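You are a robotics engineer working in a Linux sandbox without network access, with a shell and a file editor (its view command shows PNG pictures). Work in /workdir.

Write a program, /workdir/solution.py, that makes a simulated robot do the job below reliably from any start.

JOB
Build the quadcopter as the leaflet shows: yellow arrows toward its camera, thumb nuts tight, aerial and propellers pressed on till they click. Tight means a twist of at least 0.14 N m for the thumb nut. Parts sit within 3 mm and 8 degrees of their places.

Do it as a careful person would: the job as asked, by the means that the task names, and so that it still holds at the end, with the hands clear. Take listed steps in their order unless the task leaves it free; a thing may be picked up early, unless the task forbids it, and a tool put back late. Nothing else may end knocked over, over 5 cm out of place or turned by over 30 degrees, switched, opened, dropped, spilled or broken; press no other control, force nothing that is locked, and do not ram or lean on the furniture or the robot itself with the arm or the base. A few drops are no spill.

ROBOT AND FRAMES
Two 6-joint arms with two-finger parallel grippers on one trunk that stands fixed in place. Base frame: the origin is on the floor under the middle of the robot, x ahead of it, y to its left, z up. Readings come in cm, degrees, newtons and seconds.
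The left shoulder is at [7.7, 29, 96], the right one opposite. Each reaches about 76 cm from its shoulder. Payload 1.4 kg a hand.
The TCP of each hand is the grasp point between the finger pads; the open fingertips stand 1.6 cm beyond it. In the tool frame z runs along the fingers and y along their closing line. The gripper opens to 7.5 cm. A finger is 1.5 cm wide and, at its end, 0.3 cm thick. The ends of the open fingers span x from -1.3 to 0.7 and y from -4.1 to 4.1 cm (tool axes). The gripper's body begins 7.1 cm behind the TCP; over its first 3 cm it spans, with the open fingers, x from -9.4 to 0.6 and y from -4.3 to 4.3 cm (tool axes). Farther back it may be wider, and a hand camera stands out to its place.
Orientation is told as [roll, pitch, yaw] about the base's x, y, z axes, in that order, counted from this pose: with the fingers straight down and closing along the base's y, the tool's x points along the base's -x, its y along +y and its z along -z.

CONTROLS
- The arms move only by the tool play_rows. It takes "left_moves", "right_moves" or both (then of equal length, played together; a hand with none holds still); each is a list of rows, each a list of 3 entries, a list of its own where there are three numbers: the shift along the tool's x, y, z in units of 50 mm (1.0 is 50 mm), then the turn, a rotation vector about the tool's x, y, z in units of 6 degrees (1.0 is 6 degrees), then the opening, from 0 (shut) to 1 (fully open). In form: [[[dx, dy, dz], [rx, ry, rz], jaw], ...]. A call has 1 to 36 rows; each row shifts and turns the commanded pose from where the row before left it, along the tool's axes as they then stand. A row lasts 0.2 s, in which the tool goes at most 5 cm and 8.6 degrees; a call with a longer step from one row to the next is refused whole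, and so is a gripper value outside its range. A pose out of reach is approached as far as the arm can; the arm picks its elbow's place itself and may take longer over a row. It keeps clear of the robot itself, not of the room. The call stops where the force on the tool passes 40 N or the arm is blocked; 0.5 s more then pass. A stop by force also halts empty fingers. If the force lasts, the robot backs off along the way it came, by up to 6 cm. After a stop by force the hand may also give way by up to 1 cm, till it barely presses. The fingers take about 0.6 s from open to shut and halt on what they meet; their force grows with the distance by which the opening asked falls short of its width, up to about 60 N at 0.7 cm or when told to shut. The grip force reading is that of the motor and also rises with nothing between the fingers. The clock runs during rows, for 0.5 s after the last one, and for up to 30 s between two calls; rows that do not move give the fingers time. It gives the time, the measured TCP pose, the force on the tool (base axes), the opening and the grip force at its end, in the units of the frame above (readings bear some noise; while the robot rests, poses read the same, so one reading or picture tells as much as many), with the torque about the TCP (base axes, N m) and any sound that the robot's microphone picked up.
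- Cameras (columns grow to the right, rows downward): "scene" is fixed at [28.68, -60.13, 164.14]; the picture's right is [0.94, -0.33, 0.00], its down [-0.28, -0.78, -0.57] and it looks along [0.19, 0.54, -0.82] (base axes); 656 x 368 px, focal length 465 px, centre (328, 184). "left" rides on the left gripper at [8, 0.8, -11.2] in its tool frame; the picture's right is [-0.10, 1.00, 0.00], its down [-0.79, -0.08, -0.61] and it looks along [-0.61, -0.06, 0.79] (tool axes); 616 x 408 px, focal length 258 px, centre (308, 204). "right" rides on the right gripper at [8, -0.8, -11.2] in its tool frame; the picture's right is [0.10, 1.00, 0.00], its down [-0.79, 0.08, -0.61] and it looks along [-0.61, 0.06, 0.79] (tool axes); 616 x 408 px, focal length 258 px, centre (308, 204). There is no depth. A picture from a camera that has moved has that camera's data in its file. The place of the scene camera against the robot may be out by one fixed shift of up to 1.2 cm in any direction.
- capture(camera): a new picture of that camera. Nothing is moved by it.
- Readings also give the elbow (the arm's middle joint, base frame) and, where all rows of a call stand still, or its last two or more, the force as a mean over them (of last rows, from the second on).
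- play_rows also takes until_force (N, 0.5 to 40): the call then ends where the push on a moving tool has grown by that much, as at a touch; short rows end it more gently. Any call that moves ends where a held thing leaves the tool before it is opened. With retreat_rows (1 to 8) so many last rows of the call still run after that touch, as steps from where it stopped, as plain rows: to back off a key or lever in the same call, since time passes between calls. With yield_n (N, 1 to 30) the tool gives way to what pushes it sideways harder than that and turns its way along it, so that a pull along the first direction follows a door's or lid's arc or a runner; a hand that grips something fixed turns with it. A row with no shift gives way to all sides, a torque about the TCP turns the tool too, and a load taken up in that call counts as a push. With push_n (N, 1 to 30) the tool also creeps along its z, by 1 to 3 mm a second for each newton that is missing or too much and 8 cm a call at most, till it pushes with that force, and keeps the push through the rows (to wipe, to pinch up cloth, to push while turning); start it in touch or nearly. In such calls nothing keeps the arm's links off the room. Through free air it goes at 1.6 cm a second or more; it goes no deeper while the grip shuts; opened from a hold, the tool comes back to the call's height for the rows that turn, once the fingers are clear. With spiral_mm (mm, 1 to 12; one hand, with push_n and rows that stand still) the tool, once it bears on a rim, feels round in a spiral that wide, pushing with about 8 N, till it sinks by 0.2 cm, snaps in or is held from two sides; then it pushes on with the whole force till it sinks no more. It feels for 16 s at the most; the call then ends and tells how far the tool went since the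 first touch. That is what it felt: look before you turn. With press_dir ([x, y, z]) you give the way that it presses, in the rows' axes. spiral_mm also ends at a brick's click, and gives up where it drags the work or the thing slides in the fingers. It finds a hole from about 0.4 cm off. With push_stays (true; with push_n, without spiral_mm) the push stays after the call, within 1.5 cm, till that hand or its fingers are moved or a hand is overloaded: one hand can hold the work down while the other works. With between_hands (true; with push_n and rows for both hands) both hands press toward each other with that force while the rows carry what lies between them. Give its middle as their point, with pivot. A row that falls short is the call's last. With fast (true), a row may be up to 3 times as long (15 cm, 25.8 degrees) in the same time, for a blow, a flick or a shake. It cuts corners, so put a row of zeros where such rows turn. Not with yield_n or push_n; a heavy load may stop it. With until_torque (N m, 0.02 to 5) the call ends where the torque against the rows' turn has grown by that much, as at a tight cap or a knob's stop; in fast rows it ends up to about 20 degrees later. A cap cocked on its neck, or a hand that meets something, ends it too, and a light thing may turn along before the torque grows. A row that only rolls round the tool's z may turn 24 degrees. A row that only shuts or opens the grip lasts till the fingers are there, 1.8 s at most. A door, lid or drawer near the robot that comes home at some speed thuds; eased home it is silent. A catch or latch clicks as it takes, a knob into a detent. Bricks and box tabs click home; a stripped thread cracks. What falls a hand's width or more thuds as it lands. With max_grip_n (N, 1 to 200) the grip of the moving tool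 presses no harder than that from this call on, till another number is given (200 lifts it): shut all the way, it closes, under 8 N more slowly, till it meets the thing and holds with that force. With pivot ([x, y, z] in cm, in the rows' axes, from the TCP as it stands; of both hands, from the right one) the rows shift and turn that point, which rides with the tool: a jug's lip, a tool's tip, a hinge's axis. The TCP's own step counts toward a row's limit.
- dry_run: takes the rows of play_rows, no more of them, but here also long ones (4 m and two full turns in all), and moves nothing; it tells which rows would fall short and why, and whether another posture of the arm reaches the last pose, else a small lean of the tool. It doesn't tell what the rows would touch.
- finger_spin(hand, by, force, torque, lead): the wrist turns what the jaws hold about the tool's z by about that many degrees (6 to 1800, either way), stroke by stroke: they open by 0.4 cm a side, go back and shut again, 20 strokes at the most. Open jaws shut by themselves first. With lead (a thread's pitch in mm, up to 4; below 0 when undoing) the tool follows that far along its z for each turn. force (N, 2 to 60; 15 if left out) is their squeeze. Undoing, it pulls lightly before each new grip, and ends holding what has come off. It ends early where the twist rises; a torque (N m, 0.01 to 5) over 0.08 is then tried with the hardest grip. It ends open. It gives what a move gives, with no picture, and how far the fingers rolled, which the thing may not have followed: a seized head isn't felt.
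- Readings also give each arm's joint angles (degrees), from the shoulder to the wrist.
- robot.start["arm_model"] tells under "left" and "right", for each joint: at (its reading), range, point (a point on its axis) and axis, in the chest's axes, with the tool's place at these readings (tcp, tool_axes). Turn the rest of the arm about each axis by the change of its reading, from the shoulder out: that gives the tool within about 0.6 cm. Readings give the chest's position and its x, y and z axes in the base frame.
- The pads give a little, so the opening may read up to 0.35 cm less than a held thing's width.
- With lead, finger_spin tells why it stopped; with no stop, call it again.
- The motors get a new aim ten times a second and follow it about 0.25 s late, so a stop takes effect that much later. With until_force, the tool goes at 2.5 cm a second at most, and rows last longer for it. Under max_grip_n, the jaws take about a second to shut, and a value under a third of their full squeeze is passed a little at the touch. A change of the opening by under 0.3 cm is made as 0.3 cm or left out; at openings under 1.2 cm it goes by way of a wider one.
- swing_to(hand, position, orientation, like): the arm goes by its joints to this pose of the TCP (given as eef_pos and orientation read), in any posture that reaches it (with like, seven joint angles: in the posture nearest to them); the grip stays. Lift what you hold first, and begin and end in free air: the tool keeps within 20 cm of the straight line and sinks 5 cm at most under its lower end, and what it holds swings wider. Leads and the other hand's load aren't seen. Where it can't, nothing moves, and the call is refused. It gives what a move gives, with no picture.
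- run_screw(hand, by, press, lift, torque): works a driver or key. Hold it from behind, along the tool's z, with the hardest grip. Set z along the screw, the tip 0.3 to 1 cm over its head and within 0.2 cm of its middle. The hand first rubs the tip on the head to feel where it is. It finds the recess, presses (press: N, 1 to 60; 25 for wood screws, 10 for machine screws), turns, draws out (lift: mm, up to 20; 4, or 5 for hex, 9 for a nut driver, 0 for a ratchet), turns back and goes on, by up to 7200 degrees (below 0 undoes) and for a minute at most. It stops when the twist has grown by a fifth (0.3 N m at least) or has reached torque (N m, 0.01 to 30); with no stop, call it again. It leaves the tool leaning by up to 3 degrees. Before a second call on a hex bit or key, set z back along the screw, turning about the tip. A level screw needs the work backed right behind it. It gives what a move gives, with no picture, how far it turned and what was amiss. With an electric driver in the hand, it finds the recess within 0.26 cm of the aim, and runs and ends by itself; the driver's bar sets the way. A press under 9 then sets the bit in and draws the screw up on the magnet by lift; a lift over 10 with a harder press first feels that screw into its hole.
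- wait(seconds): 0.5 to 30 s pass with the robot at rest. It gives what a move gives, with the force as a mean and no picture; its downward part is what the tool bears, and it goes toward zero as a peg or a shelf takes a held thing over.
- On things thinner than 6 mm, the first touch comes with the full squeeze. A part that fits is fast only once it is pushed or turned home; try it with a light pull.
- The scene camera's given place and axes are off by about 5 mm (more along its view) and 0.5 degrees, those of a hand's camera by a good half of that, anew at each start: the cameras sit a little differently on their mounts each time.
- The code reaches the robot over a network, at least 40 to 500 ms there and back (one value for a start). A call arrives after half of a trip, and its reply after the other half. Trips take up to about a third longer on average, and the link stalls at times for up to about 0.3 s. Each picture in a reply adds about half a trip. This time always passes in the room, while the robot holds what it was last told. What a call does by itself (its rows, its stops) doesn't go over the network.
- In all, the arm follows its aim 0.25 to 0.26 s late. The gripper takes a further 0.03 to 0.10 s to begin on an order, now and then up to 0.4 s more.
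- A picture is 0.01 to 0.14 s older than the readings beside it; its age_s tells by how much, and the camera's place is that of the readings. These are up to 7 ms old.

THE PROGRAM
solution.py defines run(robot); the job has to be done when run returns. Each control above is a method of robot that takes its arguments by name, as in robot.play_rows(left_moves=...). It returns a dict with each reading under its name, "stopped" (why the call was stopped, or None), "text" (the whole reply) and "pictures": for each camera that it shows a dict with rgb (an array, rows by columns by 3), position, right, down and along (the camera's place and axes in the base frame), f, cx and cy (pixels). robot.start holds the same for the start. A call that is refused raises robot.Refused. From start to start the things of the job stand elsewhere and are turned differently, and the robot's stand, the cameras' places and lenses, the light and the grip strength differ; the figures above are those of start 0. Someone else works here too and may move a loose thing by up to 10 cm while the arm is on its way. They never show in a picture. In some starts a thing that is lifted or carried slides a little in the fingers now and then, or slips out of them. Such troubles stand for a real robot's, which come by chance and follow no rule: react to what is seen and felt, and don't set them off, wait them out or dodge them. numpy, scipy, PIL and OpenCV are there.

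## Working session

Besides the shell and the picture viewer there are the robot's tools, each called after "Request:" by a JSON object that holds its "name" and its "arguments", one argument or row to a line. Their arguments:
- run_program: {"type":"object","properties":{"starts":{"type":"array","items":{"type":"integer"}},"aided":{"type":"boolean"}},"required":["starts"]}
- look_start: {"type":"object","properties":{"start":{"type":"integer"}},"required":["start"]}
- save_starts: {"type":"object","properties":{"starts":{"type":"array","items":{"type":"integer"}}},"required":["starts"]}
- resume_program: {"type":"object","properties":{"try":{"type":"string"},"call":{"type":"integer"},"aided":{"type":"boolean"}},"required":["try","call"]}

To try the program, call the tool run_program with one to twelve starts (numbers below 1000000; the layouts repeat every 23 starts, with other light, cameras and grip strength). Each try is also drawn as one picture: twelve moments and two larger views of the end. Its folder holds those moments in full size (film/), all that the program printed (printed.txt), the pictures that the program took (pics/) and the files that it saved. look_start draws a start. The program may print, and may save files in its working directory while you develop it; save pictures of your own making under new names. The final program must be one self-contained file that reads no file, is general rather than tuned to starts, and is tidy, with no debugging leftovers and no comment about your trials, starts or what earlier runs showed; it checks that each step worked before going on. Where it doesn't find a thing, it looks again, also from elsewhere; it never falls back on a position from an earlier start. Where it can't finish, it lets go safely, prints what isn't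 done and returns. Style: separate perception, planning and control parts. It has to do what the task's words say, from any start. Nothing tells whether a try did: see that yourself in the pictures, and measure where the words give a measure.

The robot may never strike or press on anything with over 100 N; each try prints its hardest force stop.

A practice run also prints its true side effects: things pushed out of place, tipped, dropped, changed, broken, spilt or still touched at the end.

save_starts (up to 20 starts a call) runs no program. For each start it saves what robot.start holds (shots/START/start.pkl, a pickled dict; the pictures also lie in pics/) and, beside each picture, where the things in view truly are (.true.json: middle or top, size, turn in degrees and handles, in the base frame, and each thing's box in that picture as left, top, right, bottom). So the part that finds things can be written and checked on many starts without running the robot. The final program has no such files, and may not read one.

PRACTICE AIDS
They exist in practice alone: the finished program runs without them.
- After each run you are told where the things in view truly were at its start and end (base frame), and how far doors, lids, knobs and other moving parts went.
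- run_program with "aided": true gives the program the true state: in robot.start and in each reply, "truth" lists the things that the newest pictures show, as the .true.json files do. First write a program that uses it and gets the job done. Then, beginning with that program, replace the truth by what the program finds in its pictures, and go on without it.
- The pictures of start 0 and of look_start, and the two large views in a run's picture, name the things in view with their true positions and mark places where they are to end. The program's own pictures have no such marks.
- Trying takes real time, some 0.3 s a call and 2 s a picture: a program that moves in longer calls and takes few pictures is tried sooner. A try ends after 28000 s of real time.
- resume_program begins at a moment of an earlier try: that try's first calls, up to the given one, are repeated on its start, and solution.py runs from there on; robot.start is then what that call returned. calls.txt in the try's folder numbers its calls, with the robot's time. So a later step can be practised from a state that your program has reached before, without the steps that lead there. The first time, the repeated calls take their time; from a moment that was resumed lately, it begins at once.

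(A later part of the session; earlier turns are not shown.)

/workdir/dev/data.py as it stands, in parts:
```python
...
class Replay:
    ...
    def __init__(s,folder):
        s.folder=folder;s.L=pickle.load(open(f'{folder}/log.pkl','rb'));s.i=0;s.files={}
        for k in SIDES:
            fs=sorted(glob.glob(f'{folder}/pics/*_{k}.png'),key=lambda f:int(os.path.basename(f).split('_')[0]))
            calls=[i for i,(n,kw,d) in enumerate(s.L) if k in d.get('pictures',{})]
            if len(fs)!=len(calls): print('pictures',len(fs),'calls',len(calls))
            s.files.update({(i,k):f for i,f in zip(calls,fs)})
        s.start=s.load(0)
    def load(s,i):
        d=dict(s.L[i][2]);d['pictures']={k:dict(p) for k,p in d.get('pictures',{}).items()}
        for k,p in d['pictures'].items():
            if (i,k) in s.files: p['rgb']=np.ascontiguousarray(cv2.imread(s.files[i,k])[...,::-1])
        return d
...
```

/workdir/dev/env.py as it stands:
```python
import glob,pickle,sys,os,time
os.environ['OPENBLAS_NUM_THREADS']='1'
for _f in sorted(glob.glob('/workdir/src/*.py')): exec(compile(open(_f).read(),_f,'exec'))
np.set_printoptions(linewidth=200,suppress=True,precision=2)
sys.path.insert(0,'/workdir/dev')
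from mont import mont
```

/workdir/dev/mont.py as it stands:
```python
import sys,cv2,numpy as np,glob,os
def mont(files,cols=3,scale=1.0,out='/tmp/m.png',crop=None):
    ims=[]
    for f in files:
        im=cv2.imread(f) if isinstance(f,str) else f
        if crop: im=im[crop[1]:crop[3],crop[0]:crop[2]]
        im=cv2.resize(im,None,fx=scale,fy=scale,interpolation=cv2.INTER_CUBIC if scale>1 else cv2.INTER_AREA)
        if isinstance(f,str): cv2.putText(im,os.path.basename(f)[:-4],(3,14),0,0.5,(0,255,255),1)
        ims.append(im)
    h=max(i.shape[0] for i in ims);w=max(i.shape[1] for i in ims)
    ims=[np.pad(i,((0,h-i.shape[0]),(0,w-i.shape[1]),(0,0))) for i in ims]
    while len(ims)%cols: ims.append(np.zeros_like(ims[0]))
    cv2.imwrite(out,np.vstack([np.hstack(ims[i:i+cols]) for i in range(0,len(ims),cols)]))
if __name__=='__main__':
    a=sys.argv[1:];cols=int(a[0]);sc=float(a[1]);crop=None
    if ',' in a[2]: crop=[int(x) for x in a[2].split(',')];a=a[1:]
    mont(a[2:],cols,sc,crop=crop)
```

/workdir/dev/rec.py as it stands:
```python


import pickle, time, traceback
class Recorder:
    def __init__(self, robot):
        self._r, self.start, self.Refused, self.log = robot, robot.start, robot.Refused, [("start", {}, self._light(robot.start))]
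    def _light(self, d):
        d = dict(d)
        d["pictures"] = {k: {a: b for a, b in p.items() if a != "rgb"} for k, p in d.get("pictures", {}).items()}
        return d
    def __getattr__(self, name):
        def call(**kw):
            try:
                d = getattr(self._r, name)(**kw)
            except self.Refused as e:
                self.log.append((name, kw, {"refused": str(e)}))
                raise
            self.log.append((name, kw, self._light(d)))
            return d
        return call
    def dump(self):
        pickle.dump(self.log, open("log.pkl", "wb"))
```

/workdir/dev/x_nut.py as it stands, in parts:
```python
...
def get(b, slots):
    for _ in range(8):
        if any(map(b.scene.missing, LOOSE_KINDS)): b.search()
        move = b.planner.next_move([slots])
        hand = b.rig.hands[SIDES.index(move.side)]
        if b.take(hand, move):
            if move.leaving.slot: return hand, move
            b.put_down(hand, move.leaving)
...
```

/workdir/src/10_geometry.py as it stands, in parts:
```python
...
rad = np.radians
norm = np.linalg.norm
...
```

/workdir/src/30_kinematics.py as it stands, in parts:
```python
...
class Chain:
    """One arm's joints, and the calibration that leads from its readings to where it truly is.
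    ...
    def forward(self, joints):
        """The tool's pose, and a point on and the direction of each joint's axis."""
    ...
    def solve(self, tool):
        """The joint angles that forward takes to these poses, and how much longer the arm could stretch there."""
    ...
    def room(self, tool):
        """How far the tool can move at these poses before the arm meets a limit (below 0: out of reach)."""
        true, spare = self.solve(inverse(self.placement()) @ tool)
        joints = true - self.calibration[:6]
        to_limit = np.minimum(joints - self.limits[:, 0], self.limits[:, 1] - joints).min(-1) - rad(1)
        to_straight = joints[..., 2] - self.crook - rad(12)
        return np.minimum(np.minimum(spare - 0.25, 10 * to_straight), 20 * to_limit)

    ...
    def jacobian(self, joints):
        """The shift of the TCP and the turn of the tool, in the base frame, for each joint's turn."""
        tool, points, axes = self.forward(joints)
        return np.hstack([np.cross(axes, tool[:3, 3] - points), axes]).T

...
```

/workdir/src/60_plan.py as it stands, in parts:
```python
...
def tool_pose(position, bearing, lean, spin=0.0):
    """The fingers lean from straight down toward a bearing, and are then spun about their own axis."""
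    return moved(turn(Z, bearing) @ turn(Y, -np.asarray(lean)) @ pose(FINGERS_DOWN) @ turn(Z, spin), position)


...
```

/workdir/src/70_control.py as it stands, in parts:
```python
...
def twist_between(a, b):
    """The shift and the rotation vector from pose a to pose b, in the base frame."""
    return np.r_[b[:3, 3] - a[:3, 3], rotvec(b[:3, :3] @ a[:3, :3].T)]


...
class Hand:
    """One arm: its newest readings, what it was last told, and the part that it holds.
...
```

```bash
cd /workdir && cat > /tmp/g.py <<'E'
exec(open('/workdir/dev/env.py').read());exec(open('/workdir/dev/data.py').read())
P=pickle.load(open('/workdir/runs/012_start1/points.pkl','rb'))[521]
c=Chain(P['start'],'right');c.calibration[:]=0
for pos,b,l,sp in (((63.9,-11.4,81),20,35,0),((63.9,5.4,81),30,50,0),((63.9,5.4,81),45,55,0),((66.9,-1,81),30,55,0)):
    T=tool_pose(pos,rad(b),rad(l));q=c.solve(T)[0];J=c.jacobian(q);C=J/Hand.STIFFNESS@J.T
    print(pos,b,l,'room %.1f'%c.room(T))
    for fr in (0,6,9,12,16,20):
        dq=np.r_[fr*np.cos(rad(b)),fr*np.sin(rad(b)),-24,0,0,0]@J/Hand.STIFFNESS;d=twist_between(T,c.forward(q+dq)[0])
        print('   ',fr,np.degrees(dq),'%.1f cm %.0f deg'%(norm(d[:3]),57.3*norm(d[3:])))
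E
python3 /tmp/g.py; ls runs/013_start1/film; python3 - <<'E'
import pickle
L=pickle.load(open('/workdir/runs/013_start1/log.pkl','rb'))
for i,(n,k,d) in enumerate(L):
    if i in (295,296,303,304,347,348): print(i,n,k.get('camera'),[t for t in d.get('truth',[]) if t['name']=='propeller' and t['centre'][2]>77])
E
cd /workdir; python3 dev/show.py 013_1 303:0,0,0,3 304:0,0,0,3 347:0,0,0,3 348:0,0,0,3 343:0,0,0,3 344:0,0,0,3
```

```text
(63.9, -11.4, 81) 20 35 room 2.2
    0 [ 0.   10.11  6.02 13.98  0.28  0.  ] 18.5 cm 30 deg
    6 [0.1  9.46 4.88 6.35 0.09 0.  ] 15.1 cm 21 deg
    9 [ 0.15  9.14  4.32  2.54 -0.    0.  ] 13.3 cm 16 deg
    12 [ 0.2   8.82  3.75 -1.28 -0.1  -0.  ] 11.6 cm 11 deg
    16 [ 0.26  8.39  2.99 -6.37 -0.23 -0.  ] 9.4 cm 5 deg
    20 [  0.33   7.96   2.23 -11.45  -0.35  -0.  ] 7.6 cm 1 deg
(63.9, 5.4, 81) 30 50 room 0.9
    0 [ 0.   11.32  6.97 21.41 -0.26  0.  ] 25.1 cm 40 deg
    6 [-0.07 10.68  6.   14.94 -0.17  0.  ] 21.8 cm 32 deg
    9 [-0.11 10.35  5.52 11.71 -0.12  0.  ] 20.1 cm 28 deg
    12 [-0.15 10.03  5.04  8.48 -0.07  0.  ] 18.3 cm 24 deg
    16 [-0.2   9.6   4.39  4.16 -0.01 -0.  ] 16.0 cm 18 deg
    20 [-0.25  9.17  3.75 -0.15  0.05 -0.  ] 13.6 cm 13 deg
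(63.9, 5.4, 81) 45 55 room 2.2
    0 [ 0.   11.31  7.05 22.88  2.5   0.  ] 26.0 cm 41 deg
    6 [ 0.68 10.69  6.05 17.1   1.76  0.  ] 22.9 cm 34 deg
    9 [ 1.02 10.38  5.56 14.21  1.39  0.  ] 21.2 cm 30 deg
    12 [ 1.36 10.07  5.06 11.32  1.02  0.  ] 19.6 cm 26 deg
    16 [1.82 9.66 4.4  7.46 0.53 0.  ] 17.4 cm 22 deg
    20 [ 2.27  9.24  3.73  3.61  0.04 -0.  ] 15.3 cm 17 deg
(66.9, -1, 81) 30 55 room 3.0
    0 [ 0.   11.25  7.06 23.51  0.83  0.  ] 26.3 cm 42 deg
    6 [ 0.23 10.61  5.98 17.56  0.59  0.  ] 22.9 cm 34 deg
    9 [ 0.34 10.29  5.44 14.58  0.46  0.  ] 21.2 cm 30 deg
    12 [ 0.46  9.96  4.91 11.6   0.34  0.  ] 19.5 cm 26 deg
    16 [0.61 9.54 4.19 7.63 0.18 0.  ] 17.1 cm 21 deg
    20 [ 0.76  9.11  3.47  3.66  0.02 -0.  ] 14.7 cm 16 deg
00_0s.png
01_46s.png
02_109s.png
03_176s.png
04_277s.png
05_388s.png
06_603s.png
07_792s.png
08_977s.png
09_1209s.png
10_1418s.png
11_1699s.png
295 play_rows None [{'name': 'propeller', 'centre': [39.0, -14.1, 79.0], 'size': [12.7, 1.7, 2.1], 'yaw': 54.0, 'tilt': 0, 'foot_top_z': [78.0, 80.1]}]
296 capture right [{'name': 'propeller', 'centre': [39.0, -14.1, 79.1], 'size': [12.7, 1.7, 2.1], 'yaw': 54.0, 'tilt': 0, 'foot_top_z': [78.0, 80.1]}]
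303 capture right []
304 play_rows None []
347 capture left []
348 capture right []
pictures 43 calls 44Traceback (most recent call last):
  File "/workdir/dev/show.py", line 14, in <module>
    d=r.load(c)['pictures'];im=cv2.resize(next(iter(d.values()))['rgb'][...,::-1],(500,331))
                                          ~~~~^^^^^^^^^^^^^^^^^^
StopIteration
```

```bash
cd /workdir && python3 - <<'E'
s=open('dev/data.py').read()
s=s.replace("""            if len(fs)!=len(calls): print('pictures',len(fs),'calls',len(calls))
            s.files.update({(i,k):f for i,f in zip(calls,fs)})""","""            s.files.update({(i,k):f for i,f in zip(calls[::-1],fs[::-1])})""")
open('dev/data.py','w').write(s)
E
python3 dev/show.py 013_1 299:0,0,-1.5,3:raw 299:0,0,-1.5,3 300:0,0,-1.5,3 347:0,0,0,3:raw 347:0,0,0,3 348:0,0,0,3
```

```text
(no output)
```

```bash
cd /workdir; wc -l src/*.py dev/*.py; cat build.sh; cat src/10_geometry.py src/20_parts.py
```

```text
   216 src/10_geometry.py
   217 src/20_parts.py
   162 src/30_kinematics.py
   195 src/40_views.py
   171 src/45_fit.py
   278 src/50_find.py
    76 src/55_scene.py
   516 src/60_plan.py
   158 src/70_control.py
   189 src/80_job.py
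     1 dev/all.py
   118 dev/data.py
     6 dev/env.py
     1 dev/keys.py
    27 dev/kin.py
    36 dev/mock.py
    17 dev/mont.py
     5 dev/point.py
    22 dev/rec.py
    18 dev/servo.py
    73 dev/sfm.py
   162 dev/shapes.py
    22 dev/show.py
    81 dev/trace.py
    62 dev/x1.py
     8 dev/x_arms.py
    73 dev/x_nut.py
    17 dev/x_survey.py
    43 dev/xlib.py
  2970 total
#!/bin/bash
# usage: build.sh [experiment file]  -> solution.py (with tracing if an experiment is given)
cd /workdir; mkdir -p hist
if [ -n "$1" ]; then cat src/*.py dev/rec.py dev/keys.py dev/trace.py "$@" > solution.py; else cat src/*.py > solution.py; fi
n=$(ls runs | cut -d_ -f1 | sort -n | tail -1); cp solution.py hist/$(printf %03d $((10#$n+1))).py
"""Builds the quadcopter of the leaflet with two arms and their hand cameras.

Lengths are in cm and angles in radians unless a name says otherwise. A pose is a 4 x 4 matrix in
the robot's base frame.
"""
import collections
import functools
import itertools
import math

import cv2
import numpy as np
from scipy import ndimage
from scipy.spatial import ConvexHull
from scipy.spatial.distance import cdist
from scipy.spatial.transform import Rotation

# ======================================================================================== geometry

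X, Y, Z = np.eye(3)
rad = np.radians
norm = np.linalg.norm


def unit(v):
    return v / np.maximum(norm(v, axis=-1, keepdims=True), 1e-9)


def wrap(angle):
    return (angle + np.pi) % (2 * np.pi) - np.pi


def skew(v):
    s = np.zeros(np.shape(v)[:-1] + (3, 3))
    s[..., 0, 1], s[..., 0, 2], s[..., 1, 2] = -v[..., 2], v[..., 1], -v[..., 0]
    return s - np.swapaxes(s, -1, -2)


def pose(rotation=np.eye(3), position=(0, 0, 0)):
    rotation, position = np.asarray(rotation, float), np.asarray(position, float)
    t = np.zeros(np.broadcast_shapes(rotation.shape[:-2], position.shape[:-1]) + (4, 4))
    t[..., :3, :3], t[..., :3, 3], t[..., 3, 3] = rotation, position, 1
    return t


def shift(x=0.0, y=0.0, z=0.0):
    return pose(position=np.stack(np.broadcast_arrays(x, y, z), -1))


def turn(axis, angle, about=(0, 0, 0)):
    """The pose that turns about the unit vector axis through the point about."""
    k, a = skew(np.asarray(axis, float)), np.asarray(angle, float)[..., None, None]
    r = np.eye(3) + np.sin(a) * k + (1 - np.cos(a)) * (k @ k)
    about = np.asarray(about, float)
    return pose(r, about - (r @ about[..., None])[..., 0])


def inverse(t):
    r = np.swapaxes(t[..., :3, :3], -1, -2)
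    return pose(r, -(r @ t[..., :3, 3:])[..., 0])


def apply(t, points):
    points = np.asarray(points, float)
    if points.ndim == 1:
        return t[..., :3, :3] @ points + t[..., :3, 3]
    return points @ np.swapaxes(t[..., :3, :3], -1, -2) + t[..., None, :3, 3]


def rotvec(r):
    return Rotation.from_matrix(r[..., :3, :3]).as_rotvec()


def nudge(step):
    """The pose of a shift step[:3] and a rotation vector step[3:]."""
    return pose(Rotation.from_rotvec(step[3:]).as_matrix(), step[:3])


def offset(a, b):
    """The step for which a @ nudge(step) is b."""
    d = inverse(a) @ b
    return np.r_[d[:3, 3], rotvec(d)]


def adjoint(t):
    """Maps a small step in the axes of pose t to the same motion in the base frame."""
    r = t[:3, :3]
    return np.block([[r, skew(t[:3, 3]) @ r], [np.zeros((3, 3)), r]])


def moved(t, by):
    return pose(position=by) @ t


def heading(v):
    return np.arctan2(v[..., 1], v[..., 0])


def angle_between(a, b):
    return np.arccos(np.clip(np.sum(unit(a) * unit(b), -1), -1, 1))


def blend(a, b, count):
    """Poses at equal steps after a, up to b."""
    share = np.arange(1, count + 1)[:, None] / count
    spin = Rotation.from_rotvec(share * rotvec(a[:3, :3].T @ b[:3, :3])).as_matrix()
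    return pose(a[:3, :3] @ spin, a[:3, 3] + share * (b[:3, 3] - a[:3, 3]))


class Solid:
    """A convex solid of one material; top names another material for its upper face."""

    def __init__(self, corners, material, top=None):
        self.corners, self.material, self.top = np.asarray(corners, float), material, top

    def placed(self, t):
        return Solid(apply(t, self.corners), self.material, self.top)


def box(xs, ys, zs, material, top=None):
    return Solid(list(itertools.product(xs, ys, zs)), material, top)


def lathe(profile, material, top=None, at=(0, 0), sides=20):
    """A round solid about an upright axis, from (radius, height) pairs."""
    a = np.arange(sides) * 2 * np.pi / sides
    grow = 2 / (1 + math.cos(math.pi / sides))
    rings = [np.c_[at[0] + r * grow * np.cos(a), at[1] + r * grow * np.sin(a), np.full(sides, z)]
             for r, z in profile]
    return Solid(np.vstack(rings), material, top)


def rod(radius, zs, material, top=None, at=(0, 0), sides=20):
    return lathe([(radius, z) for z in zs], material, top, at, sides)


def prism(outline, zs, material):
    return Solid([(x, y, z) for x, y in outline for z in zs], material)


class Shape:
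    """A rigid union of convex solids, with points along its edges and on its faces."""

    def __init__(self, solids, spacing=0.22):
        self.solids, self.spacing = solids, spacing
        planes, materials, self.starts, edges, skin = [], [], [], [], []
        for solid in solids:
            first = len(planes)
            self.starts.append(first)
            hull = ConvexHull(solid.corners)
            same = np.abs(hull.equations[:, None] - hull.equations).max(-1) < 1e-4
            kept, face = np.unique(same.argmax(1), return_inverse=True)
            planes += list(hull.equations[kept])
            materials += [MATERIALS.index(solid.top if solid.top and plane[2] > 0.95 else solid.material)
                          for plane in hull.equations[kept]]
            edges += self._edge_points(hull, face + first)
            skin += self._face_points(hull, face + first)
        planes, edges, skin = np.array(planes), np.vstack(edges), np.vstack(skin)
        self.normals, self.levels, self.materials = planes[:, :3], -planes[:, 3], np.array(materials)
        self.corners = np.vstack([solid.corners for solid in solids])
        self.low, self.high = self.corners.min(0), self.corners.max(0)
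        self.middle = (self.low + self.high) / 2
        self.radius = norm(self.corners - self.middle, axis=1).max()
        edges = edges[self.depth(edges[:, :3]) < 0.02]
        self.edge_points, self.edge_tangents = edges[:, :3], edges[:, 3:6]
        self.edge_faces, self.edge_lengths = edges[:, 6:8].astype(int), edges[:, 8]
        a, b = self.edge_faces.T
        self.edge_creases = (np.sum(self.normals[a] * self.normals[b], 1) < 0.65) | (self.materials[a] != self.materials[b])
        faces = skin[:, 3].astype(int)
        bare = self.depth(skin[:, :3] + 0.02 * self.normals[faces]) < 0
        self.skin_points, self.skin_faces = skin[bare, :3], faces[bare]
        cloud = np.vstack([self.corners, self.edge_points, self.skin_points])
        self.cloud = cloud[np.unique(np.round(cloud / 0.3), axis=0, return_index=True)[1]]

    def _edge_points(self, hull, face):
        out = []
        for i, (corners, neighbours) in enumerate(zip(hull.simplices, hull.neighbors)):
            for k, j in enumerate(neighbours):
                if face[i] < face[j]:
                    a, b = hull.points[np.delete(corners, k)]
                    length = norm(b - a)
                    n = max(1, round(length / self.spacing))
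                    along = a + (np.arange(n)[:, None] + 0.5) / n * (b - a)
                    out.append(np.c_[along, np.tile([*(b - a) / length, face[i], face[j], length / n], (n, 1))])
        return out

    def _face_points(self, hull, face):
        a, b, c = np.swapaxes(hull.points[hull.simplices], 0, 1)
        area = np.cumsum(norm(np.cross(b - a, c - a), axis=1) / 2)
        k = np.arange(max(4, int(area[-1] / (1.3 * self.spacing) ** 2))) + 0.5
        i = np.searchsorted(area, k / len(k) * area[-1])
        s, t = np.sqrt(k * 0.7548777 % 1)[:, None], (k * 0.5698403 % 1)[:, None]
        return [np.c_[a[i] * (1 - s) + s * (b[i] * (1 - t) + c[i] * t), face[i]]]

    def depth(self, points):
        """How far points lie inside the shape; outside, at most their distance, negated."""
        outside = np.maximum.reduceat(points @ self.normals.T - self.levels, self.starts, axis=-1)
        return -outside.min(-1)

    def cast(self, origin, directions):
        """The range and the face at which rays from origin meet the shape (inf, -1 if they miss)."""
        ranges, faces = np.full(len(directions), np.inf), np.full(len(directions), -1)
        origins = np.broadcast_to(origin, directions.shape)
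        ends = (np.stack([self.low, self.high])[:, None] - origins) / (directions + 1e-12)
        near = np.flatnonzero(ends.min(0).max(1) <= ends.max(0).min(1))
        if len(near):
            rate = directions[near].astype(np.float32) @ self.normals.T.astype(np.float32) + 1e-12
            room = self.levels - (origin if np.ndim(origin) == 1 else origin[near]) @ self.normals.T
            reach = room.astype(np.float32) / rate
            entries = np.where(rate < 0, reach, -np.inf)
            enter = np.maximum.reduceat(entries, self.starts, axis=1)
            leave = np.minimum.reduceat(np.where(rate > 0, reach, np.inf), self.starts, axis=1)
            first = np.where((enter <= leave) & (enter > 0), enter, np.inf).min(1)
            ranges[near] = first
            faces[near] = np.where(np.isfinite(first), (entries == first[:, None]).argmax(1), -1)
        return ranges, faces


# =========================================================================================== parts

# Each material's colour relative to the mat's: hue and its spread, range of saturation, range of lightness.
COLOURS = {"mat": (0, 0, (0, 0), (0.55, 1.25)), "white": (27, 10, (0.09, 0.16), (0.55, 1.8)),
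           "dark": (5, 20, (0.04, 0.11), (0, 0.7)), "red": (0, 5, (0.6, 2), (0.08, 0.85)),
           "orange": (20, 5, (0.7, 1.6), (0.2, 1.25)), "yellow": (52, 9, (0.4, 1.2), (0.2, 1.5)),
           "green": (143, 12, (0.25, 0.9), (0.08, 0.8)), "blue": (223, 8, (0.4, 1.2), (0.12, 1.1)),
           "wood": (33, 4, (0.28, 0.48), (0.6, 1.4))}
MATERIALS = [*COLOURS, "mixed"]
MAT, WHITE, DARK, YELLOW, WOOD, MIXED = map(MATERIALS.index, ("mat", "white", "dark", "yellow", "wood", "mixed"))
MAT_TOP, TABLE_TOP = 75.0, 74.4
CORNERS = [(1, 1), (1, -1), (-1, -1), (-1, 1)]

PLATE_TOP, POST_PITCH, POST_TOP = 1.6, 3.0, 4.6
ARM_THICK, BOARD_THICK, SPACER_TALL, NUT_TALL = 0.95, 0.24, 2.1, 1.1
MOTOR_OUT, BELL_TOP, SHAFT_TOP = 8.82, 2.36, 3.22
SOCKET_BACK, SOCKET_TOP, AERIAL_PIN = 1.2, 2.8, 1.1
BLADE_PITCH = {"green propeller": -0.31, "white propeller": 0.31}


def hole(height, at=(0, 0), material="dark"):
    """The mouth of a bore, as a spot on the face that it opens in."""
    return rod(0.3, (height - 0.01, height + 0.01), material, at=at, sides=10)


def board_solids(material):
    outline = [(a * x, b * y) for a, b in CORNERS for x, y in ((4.11, 3.82), (3.82, 4.11))]
    holes = [hole(BOARD_THICK, (a * POST_PITCH, b * POST_PITCH), "mixed") for a, b in CORNERS]
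    return [prism(outline, (0, BOARD_THICK), material)] + holes


def arrow(tail, tip, half_width, height):
    return prism([(tail, -half_width), (tail, half_width), (tip, 0)], (height - 0.01, height + 0.01), "yellow")


def mat_solids():
    """The mat on its wooden board. Origin: the middle of its top."""
    return [box((-19, 19), (-44, 44), (-0.6, -0.05), "wood"), box((-18.47, 18.47), (-43.48, 43.48), (-0.05, 0), "mat")]


def tray_holders():
    """The holders that are fixed on the mat, as shapes and their places on it."""
    pin = Shape([rod(0.72, (0, 0.5), "white", sides=12), rod(0.2, (0.5, 1.4), "mixed", sides=6)])
    rest = Shape([box((-1.5, 1.5), (-0.6, 0.6), (0, PLATE_TOP), "white")])
    rail = Shape([box((-3.5, 3.5), (-0.4, 0.4), (0, 0.8), "white")])
    cup = Shape([rod(1.3, (0, 1.5), "white", sides=16), hole(1.5)])
    holders = [(cup, shift(10, 21.5))]
    for k in range(4):
        holders += [(rest, shift(7.5 - 7 * k, 40)), (pin, shift(2 - 5.5 * k, 21.5))]
        holders += [(pin, shift(1.5 - 5.5 * k, y)) for y in (-23.5, -36)]
    return holders + [(rail, shift(11.5, y + side)) for y in (-23.5, -36) for side in (-1.8, 1.8)]


def base_solids():
    """Origin: the middle of the plate's top; x points to the camera."""
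    solids = [box((-4.1, 4.1), (-4.1, 4.1), (-0.2, 0), "dark"), box((-3.9, 4.5), (-2.27, 2.27), (-1.6, -0.2), "mixed"),
              box((4.48, 6.31), (-0.95, 0.95), (0.15, 1.97), "yellow"),
              rod(0.6, (6.31, 7.16), "dark", sides=12).placed(shift(z=1.15) @ turn(Y, np.pi / 2))]
    for a, b in CORNERS:
        post = (a * POST_PITCH, b * POST_PITCH)
        solids += [rod(0.24, (0, 3.2), "dark", at=post, sides=8),
                   lathe([(0.24, 3.2), (0.24, POST_TOP - 0.1), (0.17, POST_TOP)], "mixed", at=post, sides=8),
                   lathe([(0.19, 0), (0.19, 0.65), (0.1, 0.9)], "mixed", at=(a * 1.55, b * 1.55), sides=8)]
    return solids


def arm_solids(colour):
    """Origin: the lower mouth of the hole for the post; x points to the motor."""
    motor = (MOTOR_OUT, 0)
    return [box((-2.92, 1.12), (-0.81, 0.81), (0, ARM_THICK), colour), box((1.12, MOTOR_OUT), (-0.78, 0.78), (0, 0.85), colour),
            box((2.2, 7.5), (-0.34, 0.34), (0.85, 1.1), "mixed"), box((4.43, 5.21), (-0.81, 0.81), (-0.05, 1.13), "dark"),
            rod(1.59, (0, 0.78), colour, at=motor), rod(1.36, (0.78, BELL_TOP), "mixed", at=motor),
            rod(0.27, (BELL_TOP, SHAFT_TOP), "mixed", at=motor, sides=8),
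            lathe([(0.7, -1.6), (0.85, 0)], "dark", at=motor, sides=12),
            hole(ARM_THICK, material="mixed"), hole(ARM_THICK, (-2.06, 0), "mixed")]


def power_board_solids():
    """Origin: the middle of the underside; x points along the arrow."""
    capacitors = [rod(0.45, (BOARD_THICK, 1.66), "dark", "white", at=(-3.07, y), sides=12) for y in (-0.7, 0.7)]
    heat_sink = box((-1.68, 1.68), (-1.61, 1.61), (BOARD_THICK, 1.43), "mixed")
    return board_solids("green") + capacitors + [heat_sink, arrow(2.65, 3.92, 0.78, BOARD_THICK)]


def deck_solids():
    """Origin: the middle of the underside; x points along the arrow."""
    block = Solid([(a * (2.5 - inset), b * (1.5 - inset), z) for a, b in CORNERS
                   for inset, z in ((0, BOARD_THICK), (0, 1.48), (0.2, 1.68))], "dark")
    socket = rod(0.76, (1.68, SOCKET_TOP), "mixed", "white", at=(-SOCKET_BACK, 0), sides=16)
    return board_solids("dark") + [block, socket, hole(SOCKET_TOP, (-SOCKET_BACK, 0)), arrow(0.78, 2.29, 1.07, 1.68)]


def ring_solids(radius, height, material):
    """Origin: the middle of the underside."""
    return [rod(radius, (0, height), material), hole(0), hole(height)]


def aerial_solids():
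    """Origin: the tip of the pin; z points to the head."""
    return [lathe([(0.15, 0), (0.27, 0.2), (0.27, AERIAL_PIN)], "mixed", sides=8), rod(0.62, (AERIAL_PIN, 1.8), "dark", sides=12),
            rod(0.3, (1.8, 5.29), "dark", sides=8), lathe([(1.9, 5.29), (1.9, 6.37), (1.52, 6.78)], "white")]


def propeller_solids(colour, pitch):
    """Origin: the mouth of the bore; x runs along the blades."""
    a = np.arange(14) * 2 * np.pi / 14
    rim = np.c_[3.2 * np.cos(a), 0.85 * np.sin(a), 0 * a]
    blade = Solid(np.vstack([rim, [(1.6 * u, 0, 0.11 * v) for u, v in CORNERS]]), colour)
    blade = blade.placed(shift(3.13, 0, 0.54) @ turn(X, pitch))
    hub = lathe([(0.785, 0), (0.785, 1.25), (0.65, 1.75), (0.4, 2.0)], colour, sides=12)
    return [hub, hole(0), blade, blade.placed(turn(Z, np.pi))]


def finger_solids(side):
    """In the tool's axes, with the jaws shut. Each section is (z, least x, inner y, outer y)."""
    sections = [(1.55, -0.55, 0, 0.22), (-0.9, -2.4, 0, 0.6), (-5.2, -6.6, 0.35, 2.33), (-6.9, -8, 0.45, 2.3)]
    rings = [[(x, side * y, z) for x in (least, 0.6) for y in (inner, outer)] for z, least, inner, outer in sections]
    return [Solid(a + b, "dark") for a, b in zip(rings, rings[1:])]


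FINGERS = [Shape(finger_solids(side)) for side in (1, -1)]
PALM = Shape([box((-9.4, 0.6), (-4.3, 4.3), (-9, -7.1), "dark"), box((-8.5, 0.6), (-3.9, 3.9), (-7.1, -6), "dark"),
              rod(3, (-15, -9), "dark", at=(-4.4, 0), sides=8)])


def settled(shape, down, weight_at):
    """The pose in which a shape comes to lie on the mat when it is put there with this side down."""
    planes, down = ConvexHull(shape.corners).equations, np.asarray(down, float)
    for _ in range(8):
        down = planes[np.argmax(planes[:, :3] @ down / -(planes[:, :3] @ weight_at + planes[:, 3])), :3]
    lean = pose(Rotation.align_vectors([-Z], [down])[0].as_matrix())
    middle = apply(lean, shape.middle)
    return moved(lean, [-middle[0], -middle[1], MAT_TOP - apply(lean, shape.corners)[:, 2].min()])


class Kind:
    """One sort of part: its shape, its telling colour, and the ways in which it may lie.

    Its symmetries are the turns that leave it as it is; round parts may also spin about their z.
    """

    def __init__(self, name, solids, colour, count, downs, weight_at=None, symmetries=(), is_round=False, rests_on_mat=1):
        self.name, self.shape, self.colour, self.count = name, Shape(solids), MATERIALS.index(colour), count
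        self.weight_at = self.shape.middle if weight_at is None else np.array(weight_at, float)
        self.rests = [settled(self.shape, down, self.weight_at) for down in downs]
        self.symmetries, self.is_round = np.array([np.eye(4), *symmetries]), is_round
        self.rests_on_mat = rests_on_mat

    def gap(self, a, b):
        """How far apart the middles of two poses are, and the least turn between them in degrees."""
        twins = a @ self.symmetries
        turns = angle_between(twins[:, :3, 2], b[:3, 2]) if self.is_round else norm(rotvec(inverse(twins) @ b), axis=1)
        return norm(apply(a, self.shape.middle) - apply(b, self.shape.middle)), np.degrees(turns.min())

    def alike(self, a, b, distance, degrees):
        if norm(a[:3, 3] - b[:3, 3]) > distance + 2 * self.shape.radius:
            return False
        apart, turned = self.gap(a, b)
        return apart < distance and turned < degrees


def ring_kind(name, radius, height, colour):
    flip = turn(X, np.pi, (0, 0, height / 2))
    return Kind(name, ring_solids(radius, height, colour), colour, 4, [-Z, X], symmetries=[flip], is_round=True)


MAT_SHAPE, HOLDERS = Shape(mat_solids(), spacing=1.0), tray_holders()
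BASE = Kind("base plate", base_solids(), "dark", 1, [-Z])
ORANGE_ARM, BLUE_ARM = (Kind(colour + " motor arm", arm_solids(colour), colour, 2, [-Z, Y, -Y, Z], (6.3, 0, 0.8), rests_on_mat=3)
                        for colour in ("orange", "blue"))
POWER_BOARD = Kind("power board", power_board_solids(), "green", 1, [-Z, Z], (0, 0, 0.4))
DECK = Kind("controller deck", deck_solids(), "dark", 1, [-Z, Z], (0, 0, 0.5))
SPACER = ring_kind("spacer", 0.635, SPACER_TALL, "red")
NUT = ring_kind("thumb nut", 1.05, NUT_TALL, "yellow")
AERIAL = Kind("aerial", aerial_solids(), "dark", 1, [X, Z], (0, 0, 4.8), is_round=True)
GREEN_PROPELLER, WHITE_PROPELLER = PROPELLERS = [
    Kind(name, propeller_solids(name.split()[0], pitch), name.split()[0], 2, [-Z, Y], (0, 0, 0.7), [turn(Z, np.pi)], rests_on_mat=2)
    for name, pitch in BLADE_PITCH.items()]
LOOSE_KINDS = [POWER_BOARD, ORANGE_ARM, BLUE_ARM, DECK, GREEN_PROPELLER, NUT, SPACER, AERIAL, WHITE_PROPELLER]
for _kind in (ORANGE_ARM, BLUE_ARM):
    _kind.rests.append(shift(-ORANGE_ARM.shape.middle[0], 0, MAT_TOP + PLATE_TOP))


class Slot:
    """A part's place in the drone, in the axes of the part that bears it, and how far it slides on to get there."""

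    def __init__(self, name, kind, host, at, entry):
        self.name, self.kind, self.host, self.pose, self.entry, self.part = name, kind, host, at, entry, None

    @property
    def goal(self):
        return (self.host.part.pose if self.host.part else self.host.goal) @ self.pose


def leaflet_steps(base):
    """The slots of each step of the leaflet, in its order, for the base plate that the pictures show."""
    plate = Slot(BASE.name, BASE, None, None, 0)
    plate.part = base
    corners = ["front left", "front right", "rear right", "rear left"]
    posts = [shift(a * POST_PITCH, b * POST_PITCH) @ turn(Z, math.atan2(b, a)) for a, b in CORNERS]
    levels = np.cumsum([0.1, ARM_THICK, BOARD_THICK, SPACER_TALL, BOARD_THICK])

    def on_posts(kinds, level):
        return [Slot(f"{corner} {kind.name}", kind, plate, post @ shift(z=level), POST_TOP - level)
                for corner, kind, post in zip(corners, kinds, posts)]

    def board(kind, level):
        return Slot(kind.name, kind, plate, shift(z=level), POST_TOP - level)

    arms, deck = on_posts([ORANGE_ARM] * 2 + [BLUE_ARM] * 2, levels[0]), board(DECK, levels[3])
    aerial = Slot(AERIAL.name, AERIAL, deck, shift(-SOCKET_BACK, 0, SOCKET_TOP - AERIAL_PIN), AERIAL_PIN)
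    propellers = [Slot(f"{corner} {kind.name}", kind, arm, shift(MOTOR_OUT, 0, BELL_TOP), SHAFT_TOP - BELL_TOP)
                  for corner, kind, arm in zip(corners, PROPELLERS * 2, arms)]
    return [arms, [board(POWER_BOARD, levels[1])], on_posts([SPACER] * 4, levels[2]), [deck],
            on_posts([NUT] * 4, levels[4]), [aerial], propellers]
```

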